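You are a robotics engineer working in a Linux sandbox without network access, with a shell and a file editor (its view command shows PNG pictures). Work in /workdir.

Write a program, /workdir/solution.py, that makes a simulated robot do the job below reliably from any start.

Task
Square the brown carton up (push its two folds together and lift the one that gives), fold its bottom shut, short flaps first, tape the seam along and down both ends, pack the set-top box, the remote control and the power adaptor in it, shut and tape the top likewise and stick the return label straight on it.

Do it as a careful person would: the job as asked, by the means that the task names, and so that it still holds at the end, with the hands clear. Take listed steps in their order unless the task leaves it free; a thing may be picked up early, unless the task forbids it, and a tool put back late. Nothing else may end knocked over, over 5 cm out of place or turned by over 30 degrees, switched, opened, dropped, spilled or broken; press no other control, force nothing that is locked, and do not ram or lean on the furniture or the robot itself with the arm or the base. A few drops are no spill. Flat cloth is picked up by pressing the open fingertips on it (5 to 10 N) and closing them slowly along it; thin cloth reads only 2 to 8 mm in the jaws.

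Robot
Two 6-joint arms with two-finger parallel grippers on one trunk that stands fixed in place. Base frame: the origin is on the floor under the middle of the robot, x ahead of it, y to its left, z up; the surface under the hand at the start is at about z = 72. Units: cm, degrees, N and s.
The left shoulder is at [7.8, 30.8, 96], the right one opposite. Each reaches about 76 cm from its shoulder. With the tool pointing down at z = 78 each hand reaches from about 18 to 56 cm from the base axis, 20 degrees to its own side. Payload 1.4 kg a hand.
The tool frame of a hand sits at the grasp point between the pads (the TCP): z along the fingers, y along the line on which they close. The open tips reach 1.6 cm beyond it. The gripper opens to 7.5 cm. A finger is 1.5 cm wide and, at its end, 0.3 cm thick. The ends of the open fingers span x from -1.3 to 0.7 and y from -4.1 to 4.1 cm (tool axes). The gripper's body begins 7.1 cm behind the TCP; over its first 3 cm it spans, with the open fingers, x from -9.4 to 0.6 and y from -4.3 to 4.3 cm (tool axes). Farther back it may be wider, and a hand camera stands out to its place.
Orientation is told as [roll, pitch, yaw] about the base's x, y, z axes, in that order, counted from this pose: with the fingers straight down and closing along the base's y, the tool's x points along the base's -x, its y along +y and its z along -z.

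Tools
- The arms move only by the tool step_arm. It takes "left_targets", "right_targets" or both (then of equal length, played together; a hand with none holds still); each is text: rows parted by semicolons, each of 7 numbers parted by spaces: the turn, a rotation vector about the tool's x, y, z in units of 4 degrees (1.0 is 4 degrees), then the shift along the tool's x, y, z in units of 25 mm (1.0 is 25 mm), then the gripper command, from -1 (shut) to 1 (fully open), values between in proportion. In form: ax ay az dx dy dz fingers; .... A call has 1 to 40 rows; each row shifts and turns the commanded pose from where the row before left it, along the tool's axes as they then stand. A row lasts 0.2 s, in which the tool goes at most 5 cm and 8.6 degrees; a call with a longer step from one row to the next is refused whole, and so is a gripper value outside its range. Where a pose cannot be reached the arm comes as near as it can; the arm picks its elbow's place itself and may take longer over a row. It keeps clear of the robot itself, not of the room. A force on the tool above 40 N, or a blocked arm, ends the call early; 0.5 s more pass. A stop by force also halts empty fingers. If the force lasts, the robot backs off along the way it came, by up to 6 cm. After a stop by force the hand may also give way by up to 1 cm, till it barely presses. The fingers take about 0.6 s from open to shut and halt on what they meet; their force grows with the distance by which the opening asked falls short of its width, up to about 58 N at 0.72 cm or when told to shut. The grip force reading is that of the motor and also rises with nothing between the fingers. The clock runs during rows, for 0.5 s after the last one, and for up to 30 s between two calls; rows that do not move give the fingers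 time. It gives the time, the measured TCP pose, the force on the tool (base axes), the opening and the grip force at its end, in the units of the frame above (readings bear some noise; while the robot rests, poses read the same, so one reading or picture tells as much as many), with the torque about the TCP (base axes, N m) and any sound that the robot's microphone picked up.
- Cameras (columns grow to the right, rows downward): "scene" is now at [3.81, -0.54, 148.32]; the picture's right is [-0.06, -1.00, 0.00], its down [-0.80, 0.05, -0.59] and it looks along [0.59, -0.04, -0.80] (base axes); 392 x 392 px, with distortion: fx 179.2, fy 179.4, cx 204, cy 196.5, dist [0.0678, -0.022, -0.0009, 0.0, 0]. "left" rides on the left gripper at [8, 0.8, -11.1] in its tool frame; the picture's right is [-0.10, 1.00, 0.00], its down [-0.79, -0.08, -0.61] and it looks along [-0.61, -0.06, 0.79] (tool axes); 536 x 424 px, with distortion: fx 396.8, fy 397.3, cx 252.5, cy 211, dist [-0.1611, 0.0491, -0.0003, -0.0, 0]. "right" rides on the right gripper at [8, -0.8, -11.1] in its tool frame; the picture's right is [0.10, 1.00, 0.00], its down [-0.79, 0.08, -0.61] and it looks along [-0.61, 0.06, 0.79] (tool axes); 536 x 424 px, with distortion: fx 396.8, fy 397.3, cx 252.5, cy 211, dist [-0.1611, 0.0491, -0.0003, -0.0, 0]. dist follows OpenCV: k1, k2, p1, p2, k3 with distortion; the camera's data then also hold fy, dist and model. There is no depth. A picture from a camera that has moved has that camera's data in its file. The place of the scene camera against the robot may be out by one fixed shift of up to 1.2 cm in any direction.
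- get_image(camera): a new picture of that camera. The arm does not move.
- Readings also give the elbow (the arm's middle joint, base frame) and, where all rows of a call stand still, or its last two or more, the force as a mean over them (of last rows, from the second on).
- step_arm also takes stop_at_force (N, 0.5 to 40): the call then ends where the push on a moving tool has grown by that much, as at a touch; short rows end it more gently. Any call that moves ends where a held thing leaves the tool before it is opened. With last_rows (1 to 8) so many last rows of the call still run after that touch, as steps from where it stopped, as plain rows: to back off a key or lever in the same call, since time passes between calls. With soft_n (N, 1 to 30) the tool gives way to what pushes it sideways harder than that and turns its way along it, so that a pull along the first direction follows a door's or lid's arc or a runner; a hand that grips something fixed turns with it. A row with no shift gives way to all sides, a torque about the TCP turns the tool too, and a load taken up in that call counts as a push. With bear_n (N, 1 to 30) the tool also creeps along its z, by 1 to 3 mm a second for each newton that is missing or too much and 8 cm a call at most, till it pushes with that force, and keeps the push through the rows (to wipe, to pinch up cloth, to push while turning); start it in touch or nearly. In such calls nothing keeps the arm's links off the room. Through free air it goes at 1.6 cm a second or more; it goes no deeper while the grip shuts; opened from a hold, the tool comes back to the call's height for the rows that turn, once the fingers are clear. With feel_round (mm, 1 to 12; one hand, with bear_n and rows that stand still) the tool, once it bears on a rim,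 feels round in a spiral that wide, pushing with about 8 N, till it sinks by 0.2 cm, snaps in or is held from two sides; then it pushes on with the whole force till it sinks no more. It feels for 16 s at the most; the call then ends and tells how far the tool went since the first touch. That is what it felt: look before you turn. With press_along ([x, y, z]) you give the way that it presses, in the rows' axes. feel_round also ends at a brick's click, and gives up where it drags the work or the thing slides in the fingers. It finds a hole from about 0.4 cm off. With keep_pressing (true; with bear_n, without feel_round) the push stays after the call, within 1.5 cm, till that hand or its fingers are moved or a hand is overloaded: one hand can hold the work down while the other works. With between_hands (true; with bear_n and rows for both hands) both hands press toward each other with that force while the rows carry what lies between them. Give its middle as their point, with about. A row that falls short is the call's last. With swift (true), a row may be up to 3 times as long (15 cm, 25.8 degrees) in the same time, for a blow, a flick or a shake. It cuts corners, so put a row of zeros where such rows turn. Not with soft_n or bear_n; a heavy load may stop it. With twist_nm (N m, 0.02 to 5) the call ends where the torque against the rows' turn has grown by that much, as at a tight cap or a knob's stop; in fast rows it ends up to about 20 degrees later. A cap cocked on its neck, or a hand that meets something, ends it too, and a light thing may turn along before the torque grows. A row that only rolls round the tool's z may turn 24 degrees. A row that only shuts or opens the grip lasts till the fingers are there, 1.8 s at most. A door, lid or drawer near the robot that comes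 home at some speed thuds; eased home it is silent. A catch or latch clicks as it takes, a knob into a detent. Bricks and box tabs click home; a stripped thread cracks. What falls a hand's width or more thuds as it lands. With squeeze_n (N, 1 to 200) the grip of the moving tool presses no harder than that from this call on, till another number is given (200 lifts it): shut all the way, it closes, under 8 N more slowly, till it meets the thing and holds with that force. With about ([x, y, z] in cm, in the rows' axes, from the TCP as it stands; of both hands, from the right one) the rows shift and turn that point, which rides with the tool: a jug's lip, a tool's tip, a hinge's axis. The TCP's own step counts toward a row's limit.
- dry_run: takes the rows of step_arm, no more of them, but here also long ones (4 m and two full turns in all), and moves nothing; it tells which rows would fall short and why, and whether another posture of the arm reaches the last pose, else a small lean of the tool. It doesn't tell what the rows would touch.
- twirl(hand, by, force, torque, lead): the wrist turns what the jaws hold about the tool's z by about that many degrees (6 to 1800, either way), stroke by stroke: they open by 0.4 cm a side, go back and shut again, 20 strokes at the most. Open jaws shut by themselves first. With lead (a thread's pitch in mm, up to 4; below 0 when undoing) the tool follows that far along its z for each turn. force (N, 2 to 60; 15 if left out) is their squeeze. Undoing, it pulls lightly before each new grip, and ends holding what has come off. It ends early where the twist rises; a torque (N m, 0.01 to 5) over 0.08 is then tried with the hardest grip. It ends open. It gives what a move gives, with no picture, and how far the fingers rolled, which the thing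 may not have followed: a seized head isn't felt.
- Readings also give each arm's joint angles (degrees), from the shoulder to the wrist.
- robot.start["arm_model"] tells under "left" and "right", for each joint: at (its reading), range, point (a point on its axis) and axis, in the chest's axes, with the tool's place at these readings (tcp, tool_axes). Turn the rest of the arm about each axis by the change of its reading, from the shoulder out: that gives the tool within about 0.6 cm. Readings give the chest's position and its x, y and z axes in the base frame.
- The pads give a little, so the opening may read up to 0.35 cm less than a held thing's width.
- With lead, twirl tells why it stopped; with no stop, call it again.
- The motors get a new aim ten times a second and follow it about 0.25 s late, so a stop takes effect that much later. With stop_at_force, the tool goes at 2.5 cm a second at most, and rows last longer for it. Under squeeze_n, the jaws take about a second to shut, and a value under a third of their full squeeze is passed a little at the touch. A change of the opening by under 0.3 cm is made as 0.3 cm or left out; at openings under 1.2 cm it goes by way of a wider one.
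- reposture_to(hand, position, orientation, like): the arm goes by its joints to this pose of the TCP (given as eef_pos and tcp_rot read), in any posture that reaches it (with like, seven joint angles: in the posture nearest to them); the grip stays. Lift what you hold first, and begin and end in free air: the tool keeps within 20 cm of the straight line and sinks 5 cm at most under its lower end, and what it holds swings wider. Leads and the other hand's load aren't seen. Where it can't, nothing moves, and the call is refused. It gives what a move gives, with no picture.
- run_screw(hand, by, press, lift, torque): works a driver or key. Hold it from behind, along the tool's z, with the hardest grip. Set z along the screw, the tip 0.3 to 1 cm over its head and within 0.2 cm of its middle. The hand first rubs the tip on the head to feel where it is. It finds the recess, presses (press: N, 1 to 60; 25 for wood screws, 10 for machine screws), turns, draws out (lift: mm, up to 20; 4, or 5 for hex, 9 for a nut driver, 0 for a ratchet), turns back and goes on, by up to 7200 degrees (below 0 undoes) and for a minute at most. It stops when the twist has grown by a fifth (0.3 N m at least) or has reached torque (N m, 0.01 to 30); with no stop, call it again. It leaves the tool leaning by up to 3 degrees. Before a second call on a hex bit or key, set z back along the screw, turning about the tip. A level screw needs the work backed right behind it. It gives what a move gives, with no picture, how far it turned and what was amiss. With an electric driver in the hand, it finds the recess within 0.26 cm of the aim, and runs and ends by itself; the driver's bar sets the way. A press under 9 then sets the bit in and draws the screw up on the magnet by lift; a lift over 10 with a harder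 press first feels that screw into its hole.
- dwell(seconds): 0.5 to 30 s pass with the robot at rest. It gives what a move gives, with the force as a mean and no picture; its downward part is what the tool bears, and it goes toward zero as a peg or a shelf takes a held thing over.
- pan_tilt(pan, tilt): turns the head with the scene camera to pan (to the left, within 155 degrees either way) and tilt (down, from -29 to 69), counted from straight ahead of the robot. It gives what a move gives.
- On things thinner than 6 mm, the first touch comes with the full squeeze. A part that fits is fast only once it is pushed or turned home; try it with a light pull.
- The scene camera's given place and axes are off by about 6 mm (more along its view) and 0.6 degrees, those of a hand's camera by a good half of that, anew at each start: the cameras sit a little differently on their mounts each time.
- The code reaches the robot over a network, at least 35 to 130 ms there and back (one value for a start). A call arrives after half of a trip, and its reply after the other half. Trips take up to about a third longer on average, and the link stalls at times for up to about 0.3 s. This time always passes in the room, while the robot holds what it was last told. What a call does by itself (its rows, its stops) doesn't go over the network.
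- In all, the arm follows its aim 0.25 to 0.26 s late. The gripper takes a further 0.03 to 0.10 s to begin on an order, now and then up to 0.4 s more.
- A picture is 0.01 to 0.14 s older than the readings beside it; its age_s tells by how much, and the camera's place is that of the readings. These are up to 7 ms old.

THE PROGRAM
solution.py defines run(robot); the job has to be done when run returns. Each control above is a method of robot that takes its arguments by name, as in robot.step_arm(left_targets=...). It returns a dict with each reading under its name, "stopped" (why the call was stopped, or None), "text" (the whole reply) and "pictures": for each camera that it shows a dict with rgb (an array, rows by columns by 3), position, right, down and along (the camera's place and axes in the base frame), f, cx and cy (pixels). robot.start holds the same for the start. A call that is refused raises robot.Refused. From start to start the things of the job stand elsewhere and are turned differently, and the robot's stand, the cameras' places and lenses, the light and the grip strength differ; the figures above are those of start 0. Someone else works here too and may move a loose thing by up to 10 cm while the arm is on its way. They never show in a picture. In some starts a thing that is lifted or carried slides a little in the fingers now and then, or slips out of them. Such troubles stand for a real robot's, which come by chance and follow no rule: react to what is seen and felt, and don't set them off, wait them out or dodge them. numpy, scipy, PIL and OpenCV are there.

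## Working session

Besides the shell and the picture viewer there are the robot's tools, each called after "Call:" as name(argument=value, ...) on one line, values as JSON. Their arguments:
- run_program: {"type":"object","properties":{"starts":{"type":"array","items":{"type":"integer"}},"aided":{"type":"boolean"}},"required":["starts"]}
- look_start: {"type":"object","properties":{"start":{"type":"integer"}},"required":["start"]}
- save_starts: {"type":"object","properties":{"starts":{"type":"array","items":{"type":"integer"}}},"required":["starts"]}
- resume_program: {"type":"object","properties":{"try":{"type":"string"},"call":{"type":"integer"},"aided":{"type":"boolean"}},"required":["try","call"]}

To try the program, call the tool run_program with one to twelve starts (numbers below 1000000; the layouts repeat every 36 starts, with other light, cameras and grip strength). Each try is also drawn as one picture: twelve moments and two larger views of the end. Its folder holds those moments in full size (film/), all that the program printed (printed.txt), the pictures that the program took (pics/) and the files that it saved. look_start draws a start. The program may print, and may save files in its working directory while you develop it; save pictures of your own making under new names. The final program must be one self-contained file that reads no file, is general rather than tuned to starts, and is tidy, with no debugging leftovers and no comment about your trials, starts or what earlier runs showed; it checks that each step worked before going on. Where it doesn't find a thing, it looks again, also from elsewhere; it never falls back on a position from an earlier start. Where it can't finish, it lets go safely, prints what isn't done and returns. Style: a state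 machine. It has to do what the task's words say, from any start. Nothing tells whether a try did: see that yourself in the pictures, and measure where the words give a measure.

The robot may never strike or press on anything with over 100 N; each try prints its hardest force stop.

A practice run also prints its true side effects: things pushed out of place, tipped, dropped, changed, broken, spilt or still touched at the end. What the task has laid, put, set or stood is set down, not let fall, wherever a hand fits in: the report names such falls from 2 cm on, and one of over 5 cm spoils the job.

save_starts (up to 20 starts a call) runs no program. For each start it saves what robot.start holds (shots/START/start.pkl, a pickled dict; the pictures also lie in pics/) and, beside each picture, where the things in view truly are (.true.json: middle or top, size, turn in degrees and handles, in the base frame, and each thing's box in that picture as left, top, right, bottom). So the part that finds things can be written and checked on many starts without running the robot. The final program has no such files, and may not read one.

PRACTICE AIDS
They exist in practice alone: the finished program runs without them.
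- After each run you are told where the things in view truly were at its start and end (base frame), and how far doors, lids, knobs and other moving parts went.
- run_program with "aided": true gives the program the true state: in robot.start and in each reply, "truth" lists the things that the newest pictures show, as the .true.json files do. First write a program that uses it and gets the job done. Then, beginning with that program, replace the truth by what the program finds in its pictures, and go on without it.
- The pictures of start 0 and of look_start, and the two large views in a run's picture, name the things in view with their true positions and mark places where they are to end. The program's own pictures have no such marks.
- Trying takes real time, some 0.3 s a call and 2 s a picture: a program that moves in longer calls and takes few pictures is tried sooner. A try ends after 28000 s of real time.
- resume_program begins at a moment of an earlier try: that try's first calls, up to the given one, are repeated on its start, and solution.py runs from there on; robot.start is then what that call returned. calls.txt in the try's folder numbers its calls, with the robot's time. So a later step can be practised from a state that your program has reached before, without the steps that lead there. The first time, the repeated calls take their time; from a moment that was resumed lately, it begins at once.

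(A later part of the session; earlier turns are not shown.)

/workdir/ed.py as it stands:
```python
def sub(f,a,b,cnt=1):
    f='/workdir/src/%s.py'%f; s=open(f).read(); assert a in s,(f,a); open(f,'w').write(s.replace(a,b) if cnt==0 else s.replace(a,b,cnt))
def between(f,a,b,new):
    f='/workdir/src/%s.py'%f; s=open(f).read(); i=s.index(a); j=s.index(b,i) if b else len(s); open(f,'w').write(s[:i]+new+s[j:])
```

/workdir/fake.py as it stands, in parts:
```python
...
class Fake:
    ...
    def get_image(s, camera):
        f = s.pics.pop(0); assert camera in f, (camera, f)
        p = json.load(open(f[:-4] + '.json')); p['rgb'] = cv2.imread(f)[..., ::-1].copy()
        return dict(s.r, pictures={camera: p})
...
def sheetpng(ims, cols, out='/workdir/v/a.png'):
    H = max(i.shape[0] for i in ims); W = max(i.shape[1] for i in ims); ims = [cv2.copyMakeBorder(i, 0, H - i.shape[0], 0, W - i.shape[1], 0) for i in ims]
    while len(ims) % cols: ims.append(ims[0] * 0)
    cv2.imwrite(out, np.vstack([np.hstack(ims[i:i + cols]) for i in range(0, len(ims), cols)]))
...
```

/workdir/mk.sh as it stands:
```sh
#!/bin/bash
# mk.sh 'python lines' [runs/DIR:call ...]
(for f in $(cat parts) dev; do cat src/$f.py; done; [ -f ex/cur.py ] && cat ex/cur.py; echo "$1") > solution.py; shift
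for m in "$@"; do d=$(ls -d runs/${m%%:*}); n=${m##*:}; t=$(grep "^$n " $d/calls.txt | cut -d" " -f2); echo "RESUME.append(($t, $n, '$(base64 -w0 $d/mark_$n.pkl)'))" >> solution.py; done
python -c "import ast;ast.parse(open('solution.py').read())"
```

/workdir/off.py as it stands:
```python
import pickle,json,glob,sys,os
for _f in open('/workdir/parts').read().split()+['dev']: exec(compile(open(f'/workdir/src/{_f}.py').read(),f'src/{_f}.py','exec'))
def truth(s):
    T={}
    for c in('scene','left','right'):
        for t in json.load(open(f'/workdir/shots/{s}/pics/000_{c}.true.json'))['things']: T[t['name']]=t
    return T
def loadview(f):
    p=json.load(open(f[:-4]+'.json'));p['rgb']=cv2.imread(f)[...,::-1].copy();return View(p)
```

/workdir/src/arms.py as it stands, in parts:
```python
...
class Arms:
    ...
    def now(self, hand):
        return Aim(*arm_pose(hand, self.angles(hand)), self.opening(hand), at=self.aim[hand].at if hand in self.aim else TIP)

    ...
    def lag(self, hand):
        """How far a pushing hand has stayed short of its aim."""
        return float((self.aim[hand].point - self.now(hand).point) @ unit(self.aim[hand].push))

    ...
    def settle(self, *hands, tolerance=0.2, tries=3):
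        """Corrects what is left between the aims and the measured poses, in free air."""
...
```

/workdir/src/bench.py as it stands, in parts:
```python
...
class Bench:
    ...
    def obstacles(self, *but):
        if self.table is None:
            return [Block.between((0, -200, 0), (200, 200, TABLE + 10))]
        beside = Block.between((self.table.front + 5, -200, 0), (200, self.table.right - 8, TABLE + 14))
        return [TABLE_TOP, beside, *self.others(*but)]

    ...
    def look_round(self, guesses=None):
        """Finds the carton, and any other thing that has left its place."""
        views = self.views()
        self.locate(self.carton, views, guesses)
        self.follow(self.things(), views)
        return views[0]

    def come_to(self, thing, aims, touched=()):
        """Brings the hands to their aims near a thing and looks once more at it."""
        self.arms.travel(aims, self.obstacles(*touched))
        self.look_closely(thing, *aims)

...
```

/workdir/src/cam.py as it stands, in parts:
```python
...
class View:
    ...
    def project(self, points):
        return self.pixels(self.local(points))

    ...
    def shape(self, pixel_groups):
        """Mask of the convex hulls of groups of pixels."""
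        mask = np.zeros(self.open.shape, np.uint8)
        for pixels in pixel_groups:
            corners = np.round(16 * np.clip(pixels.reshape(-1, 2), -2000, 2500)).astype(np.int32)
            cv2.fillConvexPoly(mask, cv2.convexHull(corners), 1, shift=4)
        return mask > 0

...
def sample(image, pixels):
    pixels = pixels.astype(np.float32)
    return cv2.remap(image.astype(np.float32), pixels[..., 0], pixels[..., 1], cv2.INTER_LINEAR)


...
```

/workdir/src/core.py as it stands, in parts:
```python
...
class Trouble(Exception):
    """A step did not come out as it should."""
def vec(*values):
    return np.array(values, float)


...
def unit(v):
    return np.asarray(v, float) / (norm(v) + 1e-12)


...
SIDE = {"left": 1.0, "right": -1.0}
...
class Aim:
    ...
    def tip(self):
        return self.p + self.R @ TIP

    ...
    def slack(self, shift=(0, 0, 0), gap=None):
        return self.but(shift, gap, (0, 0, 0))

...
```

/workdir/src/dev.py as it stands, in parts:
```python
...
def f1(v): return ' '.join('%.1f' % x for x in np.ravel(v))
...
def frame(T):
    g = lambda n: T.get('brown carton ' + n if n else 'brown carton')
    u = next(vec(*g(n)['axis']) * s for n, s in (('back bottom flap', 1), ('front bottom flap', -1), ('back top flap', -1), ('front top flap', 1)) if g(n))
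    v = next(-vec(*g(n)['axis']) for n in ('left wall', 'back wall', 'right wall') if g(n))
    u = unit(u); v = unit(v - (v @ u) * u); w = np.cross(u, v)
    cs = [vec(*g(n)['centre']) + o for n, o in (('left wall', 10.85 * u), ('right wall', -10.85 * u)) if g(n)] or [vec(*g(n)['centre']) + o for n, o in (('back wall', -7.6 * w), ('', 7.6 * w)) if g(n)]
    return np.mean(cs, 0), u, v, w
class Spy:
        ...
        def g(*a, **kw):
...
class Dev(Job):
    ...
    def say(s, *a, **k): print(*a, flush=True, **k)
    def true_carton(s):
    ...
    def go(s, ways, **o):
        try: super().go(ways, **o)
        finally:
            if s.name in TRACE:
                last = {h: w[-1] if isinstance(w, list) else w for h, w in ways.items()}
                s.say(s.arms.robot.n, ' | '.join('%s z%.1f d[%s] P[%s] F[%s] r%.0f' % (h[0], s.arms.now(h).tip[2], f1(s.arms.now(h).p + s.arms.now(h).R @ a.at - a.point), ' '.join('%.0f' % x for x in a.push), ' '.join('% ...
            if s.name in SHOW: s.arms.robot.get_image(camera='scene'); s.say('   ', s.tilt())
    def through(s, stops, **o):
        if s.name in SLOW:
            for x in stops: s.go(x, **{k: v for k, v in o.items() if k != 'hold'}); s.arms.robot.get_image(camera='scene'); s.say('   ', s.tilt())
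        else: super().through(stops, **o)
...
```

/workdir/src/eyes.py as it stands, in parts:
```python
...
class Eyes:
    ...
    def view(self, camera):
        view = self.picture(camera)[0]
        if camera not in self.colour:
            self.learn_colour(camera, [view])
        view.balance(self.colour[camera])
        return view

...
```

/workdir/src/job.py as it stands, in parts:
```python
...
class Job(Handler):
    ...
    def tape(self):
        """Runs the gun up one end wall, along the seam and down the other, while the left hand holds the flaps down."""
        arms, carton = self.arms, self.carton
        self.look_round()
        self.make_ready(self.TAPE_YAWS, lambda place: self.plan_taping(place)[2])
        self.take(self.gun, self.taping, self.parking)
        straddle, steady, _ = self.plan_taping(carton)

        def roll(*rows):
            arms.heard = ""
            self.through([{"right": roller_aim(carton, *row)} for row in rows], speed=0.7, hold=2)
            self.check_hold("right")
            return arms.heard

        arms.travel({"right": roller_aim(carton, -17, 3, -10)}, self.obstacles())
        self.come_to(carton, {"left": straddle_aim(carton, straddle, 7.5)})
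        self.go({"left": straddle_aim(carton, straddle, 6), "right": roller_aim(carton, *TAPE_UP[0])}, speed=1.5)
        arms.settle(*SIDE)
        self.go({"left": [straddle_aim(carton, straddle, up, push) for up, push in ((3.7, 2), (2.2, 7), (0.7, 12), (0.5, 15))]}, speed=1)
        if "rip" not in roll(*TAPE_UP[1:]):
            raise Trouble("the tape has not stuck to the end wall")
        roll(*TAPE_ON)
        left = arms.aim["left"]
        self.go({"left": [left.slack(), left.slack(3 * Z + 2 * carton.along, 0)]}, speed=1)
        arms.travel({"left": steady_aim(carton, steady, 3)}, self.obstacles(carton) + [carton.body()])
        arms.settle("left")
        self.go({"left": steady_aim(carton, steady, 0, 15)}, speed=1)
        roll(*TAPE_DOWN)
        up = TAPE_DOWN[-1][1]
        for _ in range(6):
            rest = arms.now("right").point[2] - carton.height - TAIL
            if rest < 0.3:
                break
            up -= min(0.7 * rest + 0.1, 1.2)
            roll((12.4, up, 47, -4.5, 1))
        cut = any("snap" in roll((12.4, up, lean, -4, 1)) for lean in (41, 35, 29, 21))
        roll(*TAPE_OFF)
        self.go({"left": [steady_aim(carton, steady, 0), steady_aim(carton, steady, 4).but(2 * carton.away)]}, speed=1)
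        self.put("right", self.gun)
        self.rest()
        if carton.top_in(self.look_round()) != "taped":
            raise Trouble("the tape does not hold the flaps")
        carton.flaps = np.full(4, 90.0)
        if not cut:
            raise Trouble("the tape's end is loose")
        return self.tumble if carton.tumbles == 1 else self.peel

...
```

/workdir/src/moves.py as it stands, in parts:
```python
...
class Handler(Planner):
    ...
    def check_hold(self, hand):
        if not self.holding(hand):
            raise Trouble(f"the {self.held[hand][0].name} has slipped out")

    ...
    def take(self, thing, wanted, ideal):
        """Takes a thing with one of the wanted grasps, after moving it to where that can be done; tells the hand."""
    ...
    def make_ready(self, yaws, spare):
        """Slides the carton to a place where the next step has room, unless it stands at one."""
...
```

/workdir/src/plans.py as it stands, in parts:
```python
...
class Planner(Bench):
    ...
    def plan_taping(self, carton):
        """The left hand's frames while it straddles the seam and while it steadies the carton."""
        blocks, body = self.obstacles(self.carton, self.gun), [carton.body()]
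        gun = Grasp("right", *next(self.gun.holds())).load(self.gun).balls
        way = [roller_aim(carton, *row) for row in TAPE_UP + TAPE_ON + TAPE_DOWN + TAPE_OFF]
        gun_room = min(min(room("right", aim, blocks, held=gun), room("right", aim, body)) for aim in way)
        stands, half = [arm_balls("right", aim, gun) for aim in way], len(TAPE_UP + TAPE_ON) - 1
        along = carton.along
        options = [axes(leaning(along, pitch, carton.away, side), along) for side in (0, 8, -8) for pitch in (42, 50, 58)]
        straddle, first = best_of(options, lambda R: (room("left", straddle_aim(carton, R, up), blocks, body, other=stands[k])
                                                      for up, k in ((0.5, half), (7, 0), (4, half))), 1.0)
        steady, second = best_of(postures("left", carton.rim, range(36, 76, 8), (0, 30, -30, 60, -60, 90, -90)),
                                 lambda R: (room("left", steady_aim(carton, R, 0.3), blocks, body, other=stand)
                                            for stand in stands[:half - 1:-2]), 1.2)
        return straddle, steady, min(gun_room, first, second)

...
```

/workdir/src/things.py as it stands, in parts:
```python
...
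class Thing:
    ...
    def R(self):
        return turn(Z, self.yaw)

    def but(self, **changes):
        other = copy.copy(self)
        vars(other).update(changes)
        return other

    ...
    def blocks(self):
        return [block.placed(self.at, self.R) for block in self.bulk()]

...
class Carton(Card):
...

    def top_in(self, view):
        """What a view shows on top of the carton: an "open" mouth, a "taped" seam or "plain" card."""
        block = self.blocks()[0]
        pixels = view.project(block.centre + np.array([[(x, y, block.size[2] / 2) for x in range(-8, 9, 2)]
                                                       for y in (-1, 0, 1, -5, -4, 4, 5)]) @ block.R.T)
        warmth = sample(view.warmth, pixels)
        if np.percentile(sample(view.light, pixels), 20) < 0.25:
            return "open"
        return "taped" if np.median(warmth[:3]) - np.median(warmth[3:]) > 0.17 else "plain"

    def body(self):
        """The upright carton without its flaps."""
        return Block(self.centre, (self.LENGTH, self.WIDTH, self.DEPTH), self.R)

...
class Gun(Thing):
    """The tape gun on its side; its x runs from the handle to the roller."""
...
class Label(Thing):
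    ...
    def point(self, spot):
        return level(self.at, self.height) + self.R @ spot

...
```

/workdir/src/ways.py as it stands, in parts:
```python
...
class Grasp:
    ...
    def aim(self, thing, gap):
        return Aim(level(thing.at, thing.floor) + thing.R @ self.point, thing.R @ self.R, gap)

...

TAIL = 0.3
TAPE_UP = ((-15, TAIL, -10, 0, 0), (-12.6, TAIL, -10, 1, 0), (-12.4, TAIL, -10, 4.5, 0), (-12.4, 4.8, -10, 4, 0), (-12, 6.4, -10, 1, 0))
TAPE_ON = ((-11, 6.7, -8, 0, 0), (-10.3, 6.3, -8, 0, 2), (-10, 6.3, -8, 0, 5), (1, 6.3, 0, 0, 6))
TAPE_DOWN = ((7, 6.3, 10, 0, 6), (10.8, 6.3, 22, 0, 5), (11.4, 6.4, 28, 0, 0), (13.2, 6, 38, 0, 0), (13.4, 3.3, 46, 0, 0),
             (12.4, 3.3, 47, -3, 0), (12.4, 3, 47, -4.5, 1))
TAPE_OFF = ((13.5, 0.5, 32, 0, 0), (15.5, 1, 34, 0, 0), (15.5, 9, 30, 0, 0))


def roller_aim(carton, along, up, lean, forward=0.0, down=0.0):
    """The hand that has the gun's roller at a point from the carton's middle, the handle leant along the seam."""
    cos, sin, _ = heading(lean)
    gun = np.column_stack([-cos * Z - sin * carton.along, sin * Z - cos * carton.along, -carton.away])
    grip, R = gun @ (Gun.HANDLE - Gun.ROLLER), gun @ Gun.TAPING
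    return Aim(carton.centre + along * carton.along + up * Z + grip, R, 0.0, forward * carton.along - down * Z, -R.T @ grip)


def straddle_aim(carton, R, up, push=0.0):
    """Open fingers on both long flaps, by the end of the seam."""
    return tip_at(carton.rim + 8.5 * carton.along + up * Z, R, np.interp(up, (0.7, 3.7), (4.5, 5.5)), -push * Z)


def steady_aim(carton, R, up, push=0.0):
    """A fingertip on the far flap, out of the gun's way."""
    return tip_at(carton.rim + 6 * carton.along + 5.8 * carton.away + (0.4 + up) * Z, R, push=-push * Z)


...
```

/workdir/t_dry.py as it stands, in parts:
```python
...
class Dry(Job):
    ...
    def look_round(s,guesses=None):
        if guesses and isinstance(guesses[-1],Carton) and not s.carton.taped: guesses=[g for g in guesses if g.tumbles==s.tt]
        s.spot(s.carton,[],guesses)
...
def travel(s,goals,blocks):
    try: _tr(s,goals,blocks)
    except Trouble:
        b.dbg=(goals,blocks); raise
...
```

View /workdir/v/a.png

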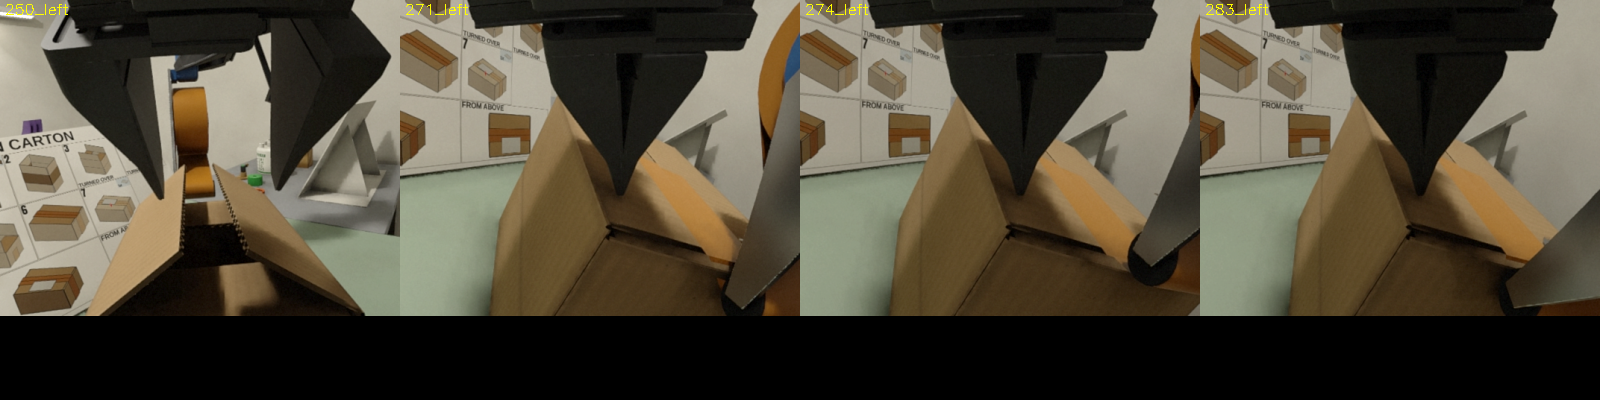

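```bash
cd /workdir && cat ex/tape_trace.py | cut -c1-260
```

```text
def _tilt(s):
    T = s.arms.robot.T; o = ''
    try: c, u, v, w = frame(T); c = c + s.gauge
    except Exception: c = s.carton.centre; o = '? '
    t, n = s.carton.along, s.carton.away; M = np.array([t, n, Z]); h = s.arms.now('right')
    o += 'rol[%s] c[%s]' % (f1(M @ (h.point - c)), f1(M @ (c - s.carton.centre)))
    g = T.get('blue tape gun')
    gx = h.R @ Gun.TAPING.T @ X; o += ' lean%.0f' % math.degrees(math.atan2(-gx @ t, -gx[2]))
    return o + ' F[%s]' % f1(M @ s.arms.reply['right_force'])
Dev.tilt = _tilt
```

```bash
cd /workdir && cat > ex/cur.py <<'E'
def tape_probe(s):
    arms, carton = s.arms, s.carton
    s.look_round(); s.make_ready(s.TAPE_YAWS, lambda place: s.plan_taping(place)[2]); s.take(s.gun, s.taping, s.parking)
    straddle, steady, _ = s.plan_taping(carton)
    arms.travel({"right": roller_aim(carton, -17, 3, -10)}, s.obstacles())
    s.come_to(carton, {"left": straddle_aim(carton, straddle, 7.5)})
    s.go({"left": straddle_aim(carton, straddle, 6), "right": roller_aim(carton, *TAPE_UP[0])}, speed=1.5)
    arms.settle(*SIDE)
    s.go({"left": [straddle_aim(carton, straddle, up, push) for up, push in ((3.7, 2), (2.2, 7), (0.7, 12), (0.5, 15))]}, speed=1)
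    return s.probe
def rol(s,*rows,speed=.7,hold=2):
    c=s.carton; s.arms.heard=''
    s.through([{"right": roller_aim(c, *row)} for row in rows], speed=speed, hold=hold)
    M=np.array([c.along,c.away,Z]); h=s.arms.now('right'); gx=h.R@Gun.TAPING.T@X
    s.say(rows[-1],'rol[%s] lean%.1f F[%s]'%(f1(M@(h.point-c.centre)),math.degrees(math.atan2(-gx@c.along,-gx[2])),f1(M@s.arms.reply['right_force'])),s.arms.heard.replace('heard: ',''))
def probe(s):
    s.rol(*TAPE_UP[1:])
    for row in TAPE_ON[:3]+((-9,6.3,-7.3,0,5),(-8,6.3,-6.5,0,5),(-6,6.3,-5,0,5),(1,6.3,0,0,6)): s.rol(row,hold=0)
    s.go({'right':roller_aim(s.carton,1,6.3,0)}); s.say(s.true_carton())
Dev.tape=tape_probe; Dev.probe=probe; Dev.rol=rol
E
./mk.sh "" 101_start1:197
```

```text
(no output)
```

Call:
resume_program(try="101_start1", call=197, aided=true)

```text
start 1: the program ran to its end; ended at 399 s after 32 calls; force stops 0; side effects: rt carton back bottom is still touched; rt carton front bottom is still touched; rt gun is still touched; picture: runs/103_start1/film.png
truly, at the start (base frame, cm): brown carton middle [41.7, -8.0, 72.2], turned -109.0 degrees; set-top box middle [28.8, 12.3, 73.4], turned -92.0 degrees; brown carton inside top [37.7, -6.6, 79.8], turned -109.0 degrees; remote control middle [38.0, 16.5, 73.0], turned -92.0 degrees; power adaptor middle [46.8, 15.2, 73.5], turned -157.0 degrees; return label middle [61.1, 12.6, 79.5], turned -91.0 degrees; brown carton back bottom flap middle [28.6, -19.3, 73.1], turned to 0.0 degrees (shut 90.0, open 0.0); brown carton back wall middle [36.8, -22.2, 73.1], turned to 178.0 degrees (shut 90.0, open 0.0); brown carton front bottom flap middle [33.5, -5.2, 72.2], turned to 0.0 degrees (shut 90.0, open 0.0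); brown carton left bottom flap middle [35.0, -2.0, 72.8], turned to 0.0 degrees (shut 90.0, open 0.0); brown carton left wall middle [42.8, -4.7, 72.8], turned to 2.0 degrees (shut 90.0, open 0.0); brown carton back top flap middle [45.0, -25.0, 73.1], turned to 0.0 degrees (shut 90.0, open 0.0); brown carton front top flap middle [49.9, -10.8, 72.2], turned to 0.0 degrees (shut 90.0, open 0.0); brown carton left top flap middle [50.6, -7.4, 72.8], turned to 0.0 degrees (shut 90.0, open 0.0); blue tape gun middle [47.9, -42.2, 74.9], turned 13.0 degrees; label feeder middle [64.4, 12.6, 75.7], turned -91.0 degrees
truly, at the end (base frame, cm): brown carton middle [38.2, -19.7, 84.4], turned -48.0 degrees; brown carton inside top [43.9, -14.6, 88.6], turned -48.0 degrees; brown carton left bottom flap middle [39.1, -9.4, 88.7], turned to 91.9 degrees (shut 90.0, open 0.0); brown carton left wall middle [36.7, -6.5, 84.4], turned to 87.5 degrees (shut 90.0, open 0.0); blue tape gun middle [46.4, -17.6, 105.4], turned 123.0 degrees; brown carton front bottom flap middle [41.1, -17.2, 89.2], turned to 90.4 degrees (shut 90.0, open 0.0); brown carton back bottom flap middle [47.2, -12.5, 89.2], turned to 90.3 degrees (shut 90.0, open 0.0); brown carton back wall middle [50.1, -9.9, 84.4], turned to 92.5 degrees (shut 90.0, open 0.0); brown carton right bottom flap middle [49.2, -20.2, 88.8], turned to 90.4 degrees (shut 90.0, open 0.0); brown carton right wall middle [51.6, -23.1, 84.4], turned to 87.5 degrees (shut 90.0, open 0.0); brown carton right top flap middle [51.6, -23.2, 76.2], turned to -0.0 degrees (shut 90.0, open 0.0); carton leaflet middle [77.2, -19.8, 85.3], turned -92.0 degrees
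truly, parts that move: brown carton back bottom flap turns from 90 (shut) to 0 (open) degrees: 0 at the start, 0 to 90.3 on the way, 90.3 at the end; brown carton back wall turns from 90 (shut) to 0 (open) degrees: 178 at the start, 92.5 to 178 on the way, 92.5 at the end; brown carton front bottom flap turns from 90 (shut) to 0 (open) degrees: 0 at the start, 0 to 90.4 on the way, 90.4 at the end; brown carton left bottom flap turns from 90 (shut) to 0 (open) degrees: 0 at the start, 0 to 91.9 on the way, 91.9 at the end; brown carton left wall turns from 90 (shut) to 0 (open) degrees: 2 at the start, 2 to 87.5 on the way, 87.5 at the end; brown carton back top flap turns from 90 (shut) to 0 (open) degrees: 0 at the start, 0 to 0.1 on the way, 0.1 at the end; brown carton front top flap turns from 90 (shut) to 0 (open) degrees: 0 at the start, 0 to 1 on the way, 1 at the end; brown carton left top flap turns from 90 (shut) to 0 (open) degrees: 0 at the start, 0 to 0 on the way, -0 at the end
197 tape_probe: T1 @43,-15,130 e[0.1 0.5 0.0 -1.8] w87/88 f92,90,90,90
(-12, 6.4, -10, 1, 0) rol[-10.6 -0.0 6.4] lean-12.6 F[-0.3 -0.8 -9.4] rip, rip
(-11, 6.7, -8, 0, 0) rol[-11.3 0.2 6.9] lean-7.6 F[-4.7 3.2 -2.0] 
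(-10.3, 6.3, -8, 0, 2) rol[-10.4 -0.3 5.6] lean-8.5 F[-7.9 2.7 -0.9] 
(-10, 6.3, -8, 0, 5) rol[-10.3 -0.4 5.4] lean-8.1 F[0.3 -0.7 -2.7] 
(-9, 6.3, -7.3, 0, 5) rol[-9.4 -0.5 5.4] lean-7.7 F[-2.5 0.6 -1.1] 
(-8, 6.3, -6.5, 0, 5) rol[-8.4 -0.5 5.4] lean-6.8 F[-4.4 2.8 -0.2] 
(-6, 6.3, -5, 0, 5) rol[-6.5 -0.5 5.4] lean-5.1 F[-3.3 1.0 0.0] 
#227 snap, rip; (1, 6.3, 0, 0, 6) rol[0.6 -0.8 5.5] lean-0.0 F[-3.6 3.1 1.8] snap, rip
T1 @43,-15,130 e[0.1 0.5 0.0 -1.8] w88/88 f92,90,90,90
219 probe: T1 @43,-15,130 e[0.1 0.5 0.0 -1.8] w88/88 f92,90,90,90
Not done: shut and tape its bottom
```

```bash
cd /workdir && python - <<'E'
s=open('ex/cur.py').read()
s=s.replace("    s.say(rows[-1],","    s.arms.robot.get_image(camera='left'); s.arms.robot.get_image(camera='scene'); g=s.arms.robot.T.get('blue tape gun'); cc=frame(s.arms.robot.T)[0]\n    if g: s.say('G',f1(M@(vec(*g['centre'])-cc)),{k:v for k,v in g.items() if k not in('name','centre','box','size')},end=' ')\n    s.say(rows[-1],")
s=s.replace("TAPE_ON[:3]+((-9,6.3,-7.3,0,5),(-8,6.3,-6.5,0,5),(-6,6.3,-5,0,5),(1,6.3,0,0,6))","TAPE_ON[:3]+((-8,6.3,-6.5,0,5),(-6,6.3,-5,0,5),(-4,6.3,-4,0,5),(-2,6.3,-2,0,5),(1,6.3,0,0,6))")
open('ex/cur.py','w').write(s)
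E
./mk.sh "" 103_start1:219
```

```text
(no output)
```

Call:
resume_program(try="103_start1", call=219, aided=true)

```text
start 1: the program ran to its end; ended at 401 s after 29 calls; force stops 0; side effects: rt carton back bottom is still touched; rt carton front bottom is still touched; rt gun is still touched; picture: runs/104_start1/film.png
truly, at the start (base frame, cm): brown carton middle [41.7, -8.0, 72.2], turned -109.0 degrees; set-top box middle [28.8, 12.3, 73.4], turned -92.0 degrees; brown carton inside top [37.7, -6.6, 79.8], turned -109.0 degrees; remote control middle [38.0, 16.5, 73.0], turned -92.0 degrees; power adaptor middle [46.8, 15.2, 73.5], turned -157.0 degrees; return label middle [61.1, 12.6, 79.5], turned -91.0 degrees; brown carton back bottom flap middle [28.6, -19.3, 73.1], turned to 0.0 degrees (shut 90.0, open 0.0); brown carton back wall middle [36.8, -22.2, 73.1], turned to 178.0 degrees (shut 90.0, open 0.0); brown carton front bottom flap middle [33.5, -5.2, 72.2], turned to 0.0 degrees (shut 90.0, open 0.0); brown carton left bottom flap middle [35.0, -2.0, 72.8], turned to 0.0 degrees (shut 90.0, open 0.0); brown carton left wall middle [42.8, -4.7, 72.8], turned to 2.0 degrees (shut 90.0, open 0.0); brown carton back top flap middle [45.0, -25.0, 73.1], turned to 0.0 degrees (shut 90.0, open 0.0); brown carton front top flap middle [49.9, -10.8, 72.2], turned to 0.0 degrees (shut 90.0, open 0.0); brown carton left top flap middle [50.6, -7.4, 72.8], turned to 0.0 degrees (shut 90.0, open 0.0); blue tape gun middle [47.9, -42.2, 74.9], turned 13.0 degrees; label feeder middle [64.4, 12.6, 75.7], turned -91.0 degrees
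truly, at the end (base frame, cm): brown carton middle [38.2, -19.7, 84.4], turned -48.0 degrees; brown carton inside top [43.9, -14.6, 88.6], turned -48.0 degrees; brown carton left bottom flap middle [39.1, -9.4, 88.7], turned to 91.9 degrees (shut 90.0, open 0.0); brown carton left wall middle [36.7, -6.5, 84.4], turned to 87.5 degrees (shut 90.0, open 0.0); blue tape gun middle [46.3, -17.6, 105.2], turned 137.0 degrees; brown carton front bottom flap middle [41.1, -17.2, 89.2], turned to 90.4 degrees (shut 90.0, open 0.0); brown carton back bottom flap middle [47.2, -12.5, 89.2], turned to 90.3 degrees (shut 90.0, open 0.0); brown carton back wall middle [50.1, -9.9, 84.4], turned to 92.5 degrees (shut 90.0, open 0.0); carton leaflet middle [77.2, -19.8, 85.3], turned -92.0 degrees
truly, parts that move: brown carton back bottom flap turns from 90 (shut) to 0 (open) degrees: 0 at the start, 0 to 90.3 on the way, 90.3 at the end; brown carton back wall turns from 90 (shut) to 0 (open) degrees: 178 at the start, 92.5 to 178 on the way, 92.5 at the end; brown carton front bottom flap turns from 90 (shut) to 0 (open) degrees: 0 at the start, 0 to 90.4 on the way, 90.4 at the end; brown carton left bottom flap turns from 90 (shut) to 0 (open) degrees: 0 at the start, 0 to 91.9 on the way, 91.9 at the end; brown carton left wall turns from 90 (shut) to 0 (open) degrees: 2 at the start, 2 to 87.5 on the way, 87.5 at the end; brown carton back top flap turns from 90 (shut) to 0 (open) degrees: 0 at the start, 0 to 0.6 on the way, 0.6 at the end; brown carton front top flap turns from 90 (shut) to 0 (open) degrees: 0 at the start, 0 to 0.9 on the way, 0.9 at the end; brown carton left top flap turns from 90 (shut) to 0 (open) degrees: 0 at the start, 0 to 0 on the way, -0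 at the end
G -17.9 0.6 19.6 {'yaw': 134.0, 'tilt': 89, 'foot_top_z': [87.6, 120.4], 'handles': [[56.7, -28.5, 113.5]]} (-12, 6.4, -10, 1, 0) rol[-10.6 -0.1 6.4] lean-12.4 F[0.5 -0.5 -6.7] rip
G -17.6 0.7 20.7 {'yaw': 130.0, 'tilt': 90, 'foot_top_z': [88.9, 121.3], 'handles': [[55.9, -27.7, 114.6]]} (-11, 6.7, -8, 0, 0) rol[-11.5 0.3 6.9] lean-7.4 F[-5.3 3.1 -2.1] 
G -16.8 0.3 19.2 {'yaw': 136.0, 'tilt': 89, 'foot_top_z': [87.4, 119.9], 'handles': [[55.3, -27.3, 113.2]]} (-10.3, 6.3, -8, 0, 2) rol[-10.5 -0.2 5.6] lean-8.3 F[-6.8 4.0 -0.8] 
G -16.7 0.2 19.3 {'yaw': 137.0, 'tilt': 89, 'foot_top_z': [87.4, 119.9], 'handles': [[55.2, -27.2, 113.2]]} (-10, 6.3, -8, 0, 5) rol[-10.4 -0.4 5.4] lean-8.1 F[-1.2 -0.2 -1.5] 
G -14.4 0.1 19.4 {'yaw': 139.0, 'tilt': 89, 'foot_top_z': [87.7, 120.0], 'handles': [[53.5, -25.3, 113.3]]} (-8, 6.3, -6.5, 0, 5) rol[-8.5 -0.4 5.4] lean-6.6 F[-4.4 3.2 0.6] 
G -12.0 0.0 19.6 {'yaw': 141.0, 'tilt': 89, 'foot_top_z': [88.0, 120.1], 'handles': [[51.6, -23.3, 113.5]]} (-6, 6.3, -5, 0, 5) rol[-6.4 -0.5 5.4] lean-5.1 F[-4.8 3.4 0.8] 
G -9.8 -0.0 19.8 {'yaw': 144.0, 'tilt': 89, 'foot_top_z': [88.2, 120.1], 'handles': [[50.1, -21.5, 113.6]]} (-4, 6.3, -4, 0, 5) rol[-4.5 -0.5 5.4] lean-4.0 F[-3.6 2.6 1.3] 
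#241 snap; G -7.2 -0.2 19.9 {'yaw': 152.0, 'tilt': 88, 'foot_top_z': [88.5, 120.1], 'handles': [[48.1, -19.4, 113.8]]} (-2, 6.3, -2, 0, 5) rol[-2.3 -0.6 5.5] lean-2.3 F[-3.1 1.5 -0.2] snap
G -4.1 -0.5 20.2 {'yaw': -179.0, 'tilt': 89, 'foot_top_z': [89.1, 120.1], 'handles': [[45.5, -16.6, 114.0]]} (1, 6.3, 0, 0, 6) rol[0.5 -0.7 5.5] lean0.2 F[-4.0 4.1 1.1] 
T1 @43,-15,130 e[0.3 0.2 0.0 -1.8] w88/88 f92,90,90,90
219 probe: T1 @43,-15,130 e[0.3 0.2 0.0 -1.8] w88/88 f92,90,90,90
Not done: shut and tape its bottom
```

```bash
cd /workdir && python - <<'E'
from fake import *
fs=sorted(glob.glob('runs/104_start1/pics/*left.png'))[-9:]
ims=[cv2.resize(cv2.imread(f)[::-1,::-1][60:330,140:400],None,fx=1.3,fy=1.3,interpolation=cv2.INTER_CUBIC) for f in fs]
ims=[(255*(i/255.)**.7).astype(np.uint8) for i in ims]
sheetpng([ims[k] for k in (0,1,3,4,5,6,7,8)],4)
E
```

```text
(no output)
```

View /workdir/v/a.png

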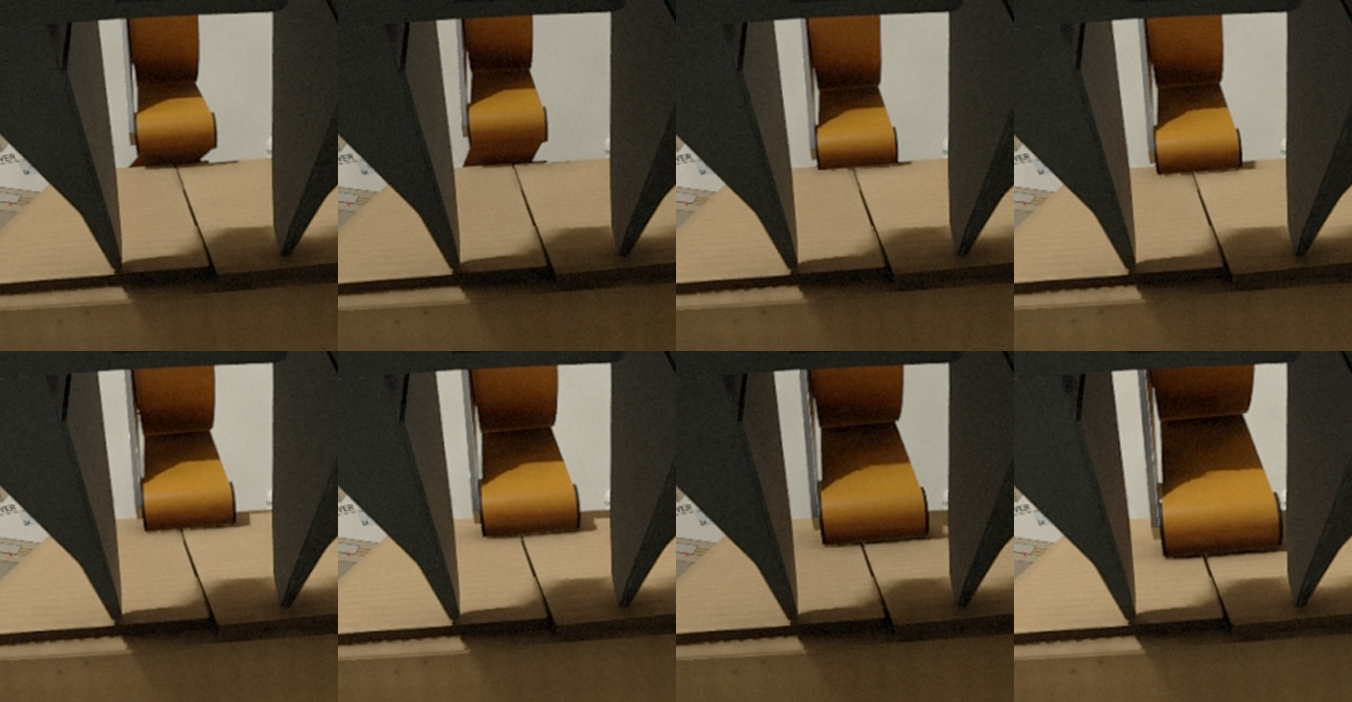

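```bash
cd /workdir && rm ex/cur.py && cat > /tmp/e.py <<'E'
from ed import *
between('ways','TAIL = 0.3\n','def roller_aim','''TAIL = 0.3
TAPE_START = ((-15, TAIL, -10, 0, 0), (-12.6, TAIL, -10, 1, 0), (-12.4, TAIL, -10, 5, 0))
TAPE_UP = ((-12.4, TAIL, -10, 5.5, 0), (-12.4, 4.6, -10, 5, 0), (-12.2, 6.5, -10, 2.5, 0), (-10.7, 6.7, -9, 0, 0), (-10.3, 6.1, -8, 0, 2),
           (-10.2, 6.1, -8, 0, 6))
TAPE_ON = ((-10.2, 6.1, -8, 0, 7), (1, 6.1, 0, 0, 7))
TAPE_DOWN = ((6, 6.1, 14, 0, 7), (9, 6.1, 47, 0, 6.5), (10.6, 6.1, 48, 0, 5), (13.6, 6.1, 48, 0, 3), (13.6, 3.6, 48, 0, 0),
             (12.4, 3.4, 48, -2, 0), (12.4, 3.4, 48, -5, 0))
TAPE_OFF = ((13.5, 0.5, 32, 0, 0), (15.5, 1, 34, 0, 0), (15.5, 9, 30, 0, 0))


''')
sub('plans',"for row in TAPE_UP + TAPE_ON + TAPE_DOWN + TAPE_OFF]","for row in TAPE_START[:1] + TAPE_UP[:3] + TAPE_ON + TAPE_DOWN + TAPE_OFF]")
sub('plans',"for aim in way], len(TAPE_UP + TAPE_ON) - 1","for aim in way], 5")
between('job','''        straddle, steady, _ = self.plan_taping(carton)

        def roll''','''        self.go({"left": [steady_aim(carton, steady, 0), steady''','''        straddle, steady, _ = self.plan_taping(carton)
        shift = np.zeros(3)

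        def roll(*rows):
            arms.heard = ""
            self.through([{"right": roller_aim(carton, *row).but(shift)} for row in rows], speed=0.7, hold=2)
            self.check_hold("right")
            return arms.heard

        def bear(*rows):
            """Ends with the roller pressed on a face, which from then on counts as lying where it was met."""
            heard = roll(*rows)
            shift[:] -= np.clip(arms.lag("right"), -2.2, 2.2) * unit(arms.aim["right"].push)
            return heard

        arms.travel({"right": roller_aim(carton, -17, 3, -10)}, self.obstacles())
        self.come_to(carton, {"left": straddle_aim(carton, straddle, 7.5)})
        self.go({"left": straddle_aim(carton, straddle, 6), "right": roller_aim(carton, *TAPE_START[0])}, speed=1.5)
        arms.settle(*SIDE)
        self.go({"left": [straddle_aim(carton, straddle, up, push) for up, push in ((3.7, 2), (2.2, 7), (0.7, 12), (0.5, 16))]}, speed=1)
        if "rip" not in bear(*TAPE_START[1:]) + bear(*TAPE_UP):
            raise Trouble("the tape has not stuck to the end wall")
        roll(*TAPE_ON)
        left = arms.aim["left"]
        self.go({"left": [left.slack(), left.slack(3 * Z + 2 * carton.along, 0)]}, speed=1)
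        arms.travel({"left": steady_aim(carton, steady, 3)}, self.obstacles(carton) + [carton.body()])
        arms.settle("left")
        self.go({"left": steady_aim(carton, steady, 0, 16)}, speed=1)
        bear(*TAPE_DOWN)
        up = TAPE_DOWN[-1][1]
        for _ in range(6):
            rest = arms.now("right").point[2] - shift[2] - carton.height - TAIL
            if rest < 0.3:
                break
            up -= min(0.7 * rest + 0.1, 1.2)
            roll((12.4, up, 48, -5, 1))
        cut = any("snap" in roll((12.4, up, lean, -4.5, 1)) for lean in (41, 35, 29, 21))
        roll(*TAPE_OFF)
''')
sub('job','''        if carton.top_in(self.look_round()) != "taped":
            raise Trouble("the tape does not hold the flaps")
        carton.flaps = np.full(4, 90.0)
''','''        view = self.look_round([carton.but(flaps=np.full(4, 90.0)), carton.but()])
        if carton.flaps.min() < 90 or carton.taped_share(view) < 1:
            raise Trouble("the tape does not run all along the seam")
''')
between('things','    def top_in(self, view):','    def body(self):','''    def top_pixels(self, view):
        """Rows of pixels along the carton's top: three in its middle and two to each side."""
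        block = self.blocks()[0]
        return view.project(block.centre + np.array([[(x, y, block.size[2] / 2) for x in range(-8, 9, 2)]
                                                     for y in (-1, 0, 1, -5, -4, 4, 5)]) @ block.R.T)

    def taped_share(self, view):
        warmth = sample(view.warmth, self.top_pixels(view))
        return np.mean(np.median(warmth[:3], 0) - np.median(warmth[3:]) > 0.17)

    def top_in(self, view):
        """What a view shows on top of the carton: an "open" mouth, a "taped" seam or "plain" card."""
        if np.percentile(sample(view.light, self.top_pixels(view)), 20) < 0.25:
            return "open"
        return "taped" if self.taped_share(view) > 0.5 else "plain"

''')
E
python - < /tmp/e.py; sed -i "s/^Carton.top_in=.*/Carton.top_in=lambda c,v: ('taped','plain','open')[b.tt-1]\nCarton.taped_share=lambda c,v: 1/" t_dry.py; python - <<'E'
s=open('/workdir/t_dry.py').read()
s=s.replace("if guesses and isinstance(guesses[-1],Carton) and not s.carton.taped: guesses=[g for g in guesses if g.tumbles==s.tt]","if guesses and isinstance(guesses[-1],Carton) and not s.carton.taped: guesses=[g for g in guesses if g.tumbles==s.tt]")
open('/workdir/t_dry.py','w').write(s)
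E
python t_dry.py 1 & python t_dry.py 4; wait
cat > ex/cur.py <<'E'
_go=Dev.go
def go(s, ways, **o):
    _go(s,ways,**o)
    if s.name=='tape' and 'right' in s.held and 'right' in ways and s.arms.now('right').tip[2]>85:
        c=s.carton; M=np.array([c.along,c.away,Z]); h=s.arms.now('right'); gx=h.R@Gun.TAPING.T@X; a=s.arms.aim['right']
        s.say(s.arms.robot.n,'aim[%s] rol[%s] lean%.0f'%(f1((M@(a.point-c.centre))[::2]),f1(M@(h.point-c.centre)),math.degrees(math.atan2(-gx@c.along,-gx[2]))),s.arms.heard.replace('heard: ',''))
Dev.go=go
E
./mk.sh "STOP_AT=[('tape',2),'tumble']" 101_start1:197
```

```text
1  R20/2.5| drag15||| t43,-13,95/1.1|| R20/2.5| f0.8| s45,-15,130/1.3 f1.2| T0.9 R15/1.4 !l-1| t45,-15,95/1.3| t45,-15,95/1.3|| R0/0.8 P0.7| drag3 L12/2.0>32,2 R0/2.5 P0.8| L0/1.0>38,4 R0/1.8 P0.7|| f0.8| s45,-15,130/1.3 f1.2| T0.9 R15/1.4| L1.1||| R20/2.5| 10s 812s
4  R38/2.5| drag11||| t43,-13,95/1.1|| R30/0.3| f0.8| s45,-15,130/1.3 f1.2| T1.6 R15/1.4 !l-1| t45,-15,95/1.3| t45,-15,95/1.3|| R25/2.5>59,-34 R12/1.6 P0.7| L40/2.5>38,4 R12/2.3 P0.4| L40/2.5>38,4 R12/2.3 P0.7|| f0.8| s45,-15,130/1.3 f1.2| T1.5 R15/1.4| L1.1||| R20/2.5| 22s 836s
```

Call:
resume_program(try="101_start1", call=197, aided=true)

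```text
start 1: the program ran to its end; ended at 475 s after 65 calls; force stops 0; side effects: none; picture: runs/105_start1/film.png
truly, at the start (base frame, cm): brown carton middle [41.7, -8.0, 72.2], turned -109.0 degrees; set-top box middle [28.8, 12.3, 73.4], turned -92.0 degrees; brown carton inside top [37.7, -6.6, 79.8], turned -109.0 degrees; remote control middle [38.0, 16.5, 73.0], turned -92.0 degrees; power adaptor middle [46.8, 15.2, 73.5], turned -157.0 degrees; return label middle [61.1, 12.6, 79.5], turned -91.0 degrees; brown carton back bottom flap middle [28.6, -19.3, 73.1], turned to 0.0 degrees (shut 90.0, open 0.0); brown carton back wall middle [36.8, -22.2, 73.1], turned to 178.0 degrees (shut 90.0, open 0.0); brown carton front bottom flap middle [33.5, -5.2, 72.2], turned to 0.0 degrees (shut 90.0, open 0.0); brown carton left bottom flap middle [35.0, -2.0, 72.8], turned to 0.0 degrees (shut 90.0, open 0.0); brown carton left wall middle [42.8, -4.7, 72.8], turned to 2.0 degrees (shut 90.0, open 0.0); brown carton back top flap middle [45.0, -25.0, 73.1], turned to 0.0 degrees (shut 90.0, open 0.0); brown carton front top flap middle [49.9, -10.8, 72.2], turned to 0.0 degrees (shut 90.0, open 0.0); brown carton left top flap middle [50.6, -7.4, 72.8], turned to 0.0 degrees (shut 90.0, open 0.0); blue tape gun middle [47.9, -42.2, 74.9], turned 13.0 degrees; label feeder middle [64.4, 12.6, 75.7], turned -91.0 degrees
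truly, at the end (base frame, cm): brown carton middle [40.4, -21.1, 84.4], turned -40.0 degrees; brown carton inside top [45.3, -15.3, 88.6], turned -40.0 degrees; blue tape gun middle [41.1, -54.1, 74.9], turned 11.0 degrees; brown carton front bottom flap middle [42.8, -18.2, 89.2], turned to 90.3 degrees (shut 90.0, open 0.0); brown carton right bottom flap middle [51.3, -20.1, 88.8], turned to 90.0 degrees (shut 90.0, open 0.0); brown carton right wall middle [54.1, -22.7, 84.4], turned to 87.5 degrees (shut 90.0, open 0.0); brown carton left bottom flap middle [39.8, -10.8, 88.7], turned to 91.9 degrees (shut 90.0, open 0.0); brown carton back bottom flap middle [48.3, -12.7, 89.2], turned to 90.3 degrees (shut 90.0, open 0.0); brown carton right top flap middle [54.1, -22.7, 76.2], turned to -0.0 degrees (shut 90.0, open 0.0)
truly, parts that move: brown carton back bottom flap turns from 90 (shut) to 0 (open) degrees: 0 at the start, 0 to 90.3 on the way, 90.3 at the end; brown carton back wall turns from 90 (shut) to 0 (open) degrees: 178 at the start, 92.5 to 178 on the way, 92.5 at the end; brown carton front bottom flap turns from 90 (shut) to 0 (open) degrees: 0 at the start, 0 to 90.4 on the way, 90.3 at the end; brown carton left bottom flap turns from 90 (shut) to 0 (open) degrees: 0 at the start, 0 to 91.9 on the way, 91.9 at the end; brown carton left wall turns from 90 (shut) to 0 (open) degrees: 2 at the start, 2 to 87.5 on the way, 87.5 at the end; brown carton back top flap turns from 90 (shut) to 0 (open) degrees: 0 at the start, 0 to 0.1 on the way, 0.1 at the end; brown carton front top flap turns from 90 (shut) to 0 (open) degrees: 0 at the start, -0.3 to 1.4 on the way, 1.3 at the end; brown carton left top flap turns from 90 (shut) to 0 (open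) degrees: 0 at the start, 0 to 0 on the way, -0 at the end
233 aim[-15.0 0.3] rol[-15.7 0.5 1.0] lean-9 
237 aim[-12.4 0.3] rol[-13.1 -0.0 0.4] lean-9 rip
238 aim[-10.9 6.1] rol[-11.1 -0.4 5.3] lean-9 rip, rip
239 aim[0.3 5.3] rol[-0.6 -0.2 5.3] lean1 rip, rip, rip
245 aim[11.7 2.6] rol[10.2 -1.2 3.5] lean50 rip, rip, rip, rip, riprip
246 aim[10.2 1.4] rol[9.3 -0.9 2.0] lean49 rip
247 aim[10.2 0.2] rol[9.3 -1.0 0.4] lean49 rip
248 aim[10.2 -0.5] rol[9.3 -1.1 -0.4] lean49 
#249 snap; 249 aim[10.2 -0.5] rol[9.4 -1.2 -0.6] lean42 snap
250 aim[13.3 8.2] rol[12.9 -0.2 8.6] lean30 
197 tape: T1 @44,-16,141 e[-0.4 0.3 0.0 1.1] w88/87 f92,90,90,90
Not done: pack the set-top box
```

```bash
cd /workdir && ls runs/105_start1/film; python - <<'E'
import cv2
im=cv2.imread('runs/105_start1/film.png'); print(im.shape); h=im.shape[0]
cv2.imwrite('v/a.png',im[int(h*.55):])
E
```

```text
00_340s.png
01_345s.png
02_354s.png
03_368s.png
04_375s.png
05_378s.png
06_398s.png
07_421s.png
08_446s.png
09_472s.png
10_472s.png
11_475s.png
(1000, 1280, 3)
```

View /workdir/v/a.png

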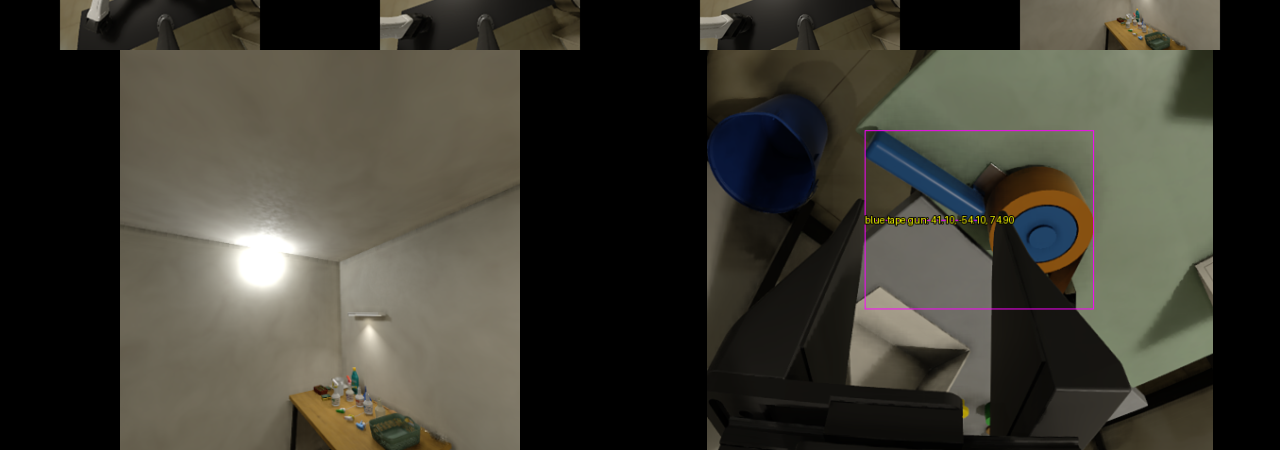

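```bash
cd /workdir && python - <<'E'
from fake import *
f=sorted(glob.glob('runs/105_start1/pics/*scene.png'))[-1]
v=loadview(f); p=v.project(vec(44,-16,84)).astype(int); im=cv2.imread(f)[p[1]-40:p[1]+40,p[0]-40:p[0]+40]
im=cv2.resize(im,None,fx=6,fy=6,interpolation=cv2.INTER_CUBIC)
sheetpng([im,np.clip(im*3.,0,255).astype(np.uint8)],2)
E
```

```text
(no output)
```

View /workdir/v/a.png

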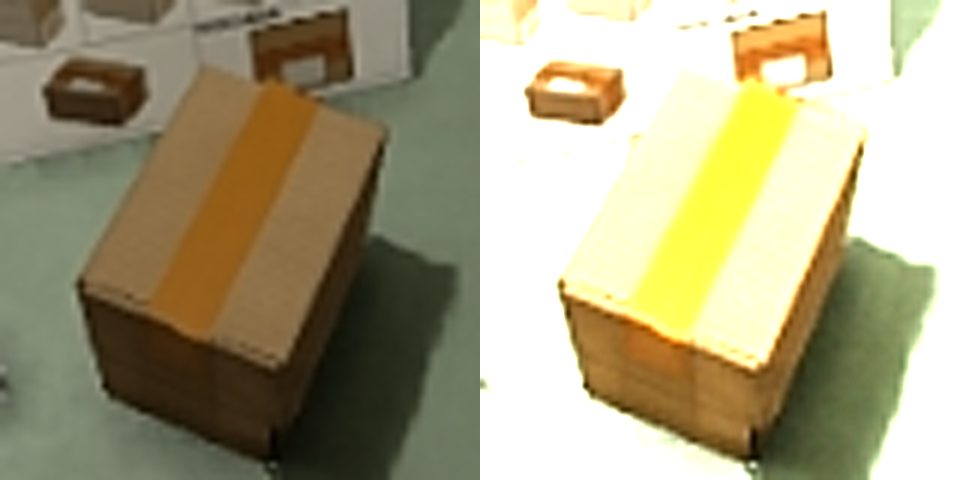

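```bash
cd /workdir && rm ex/cur.py; cat > /tmp/e.py <<'E'
from ed import *
sub('ways',"(12.4, 3.4, 48, -5, 0))","(12.4, 3.4, 48, -4.5, 0))")
sub('job',"roll((12.4, up, 48, -5, 1))","roll((12.4, up, 48, -4.5, 1))")
sub('job',"roll((12.4, up, lean, -4.5, 1))","roll((12.4, up, lean, -4, 1))")
E
python - < /tmp/e.py; ./mk.sh "STOP_AT=[('tumble',2)]; TRACE=SLOW=('tumble',)" 101_start0:101
```

```text
(no output)
```

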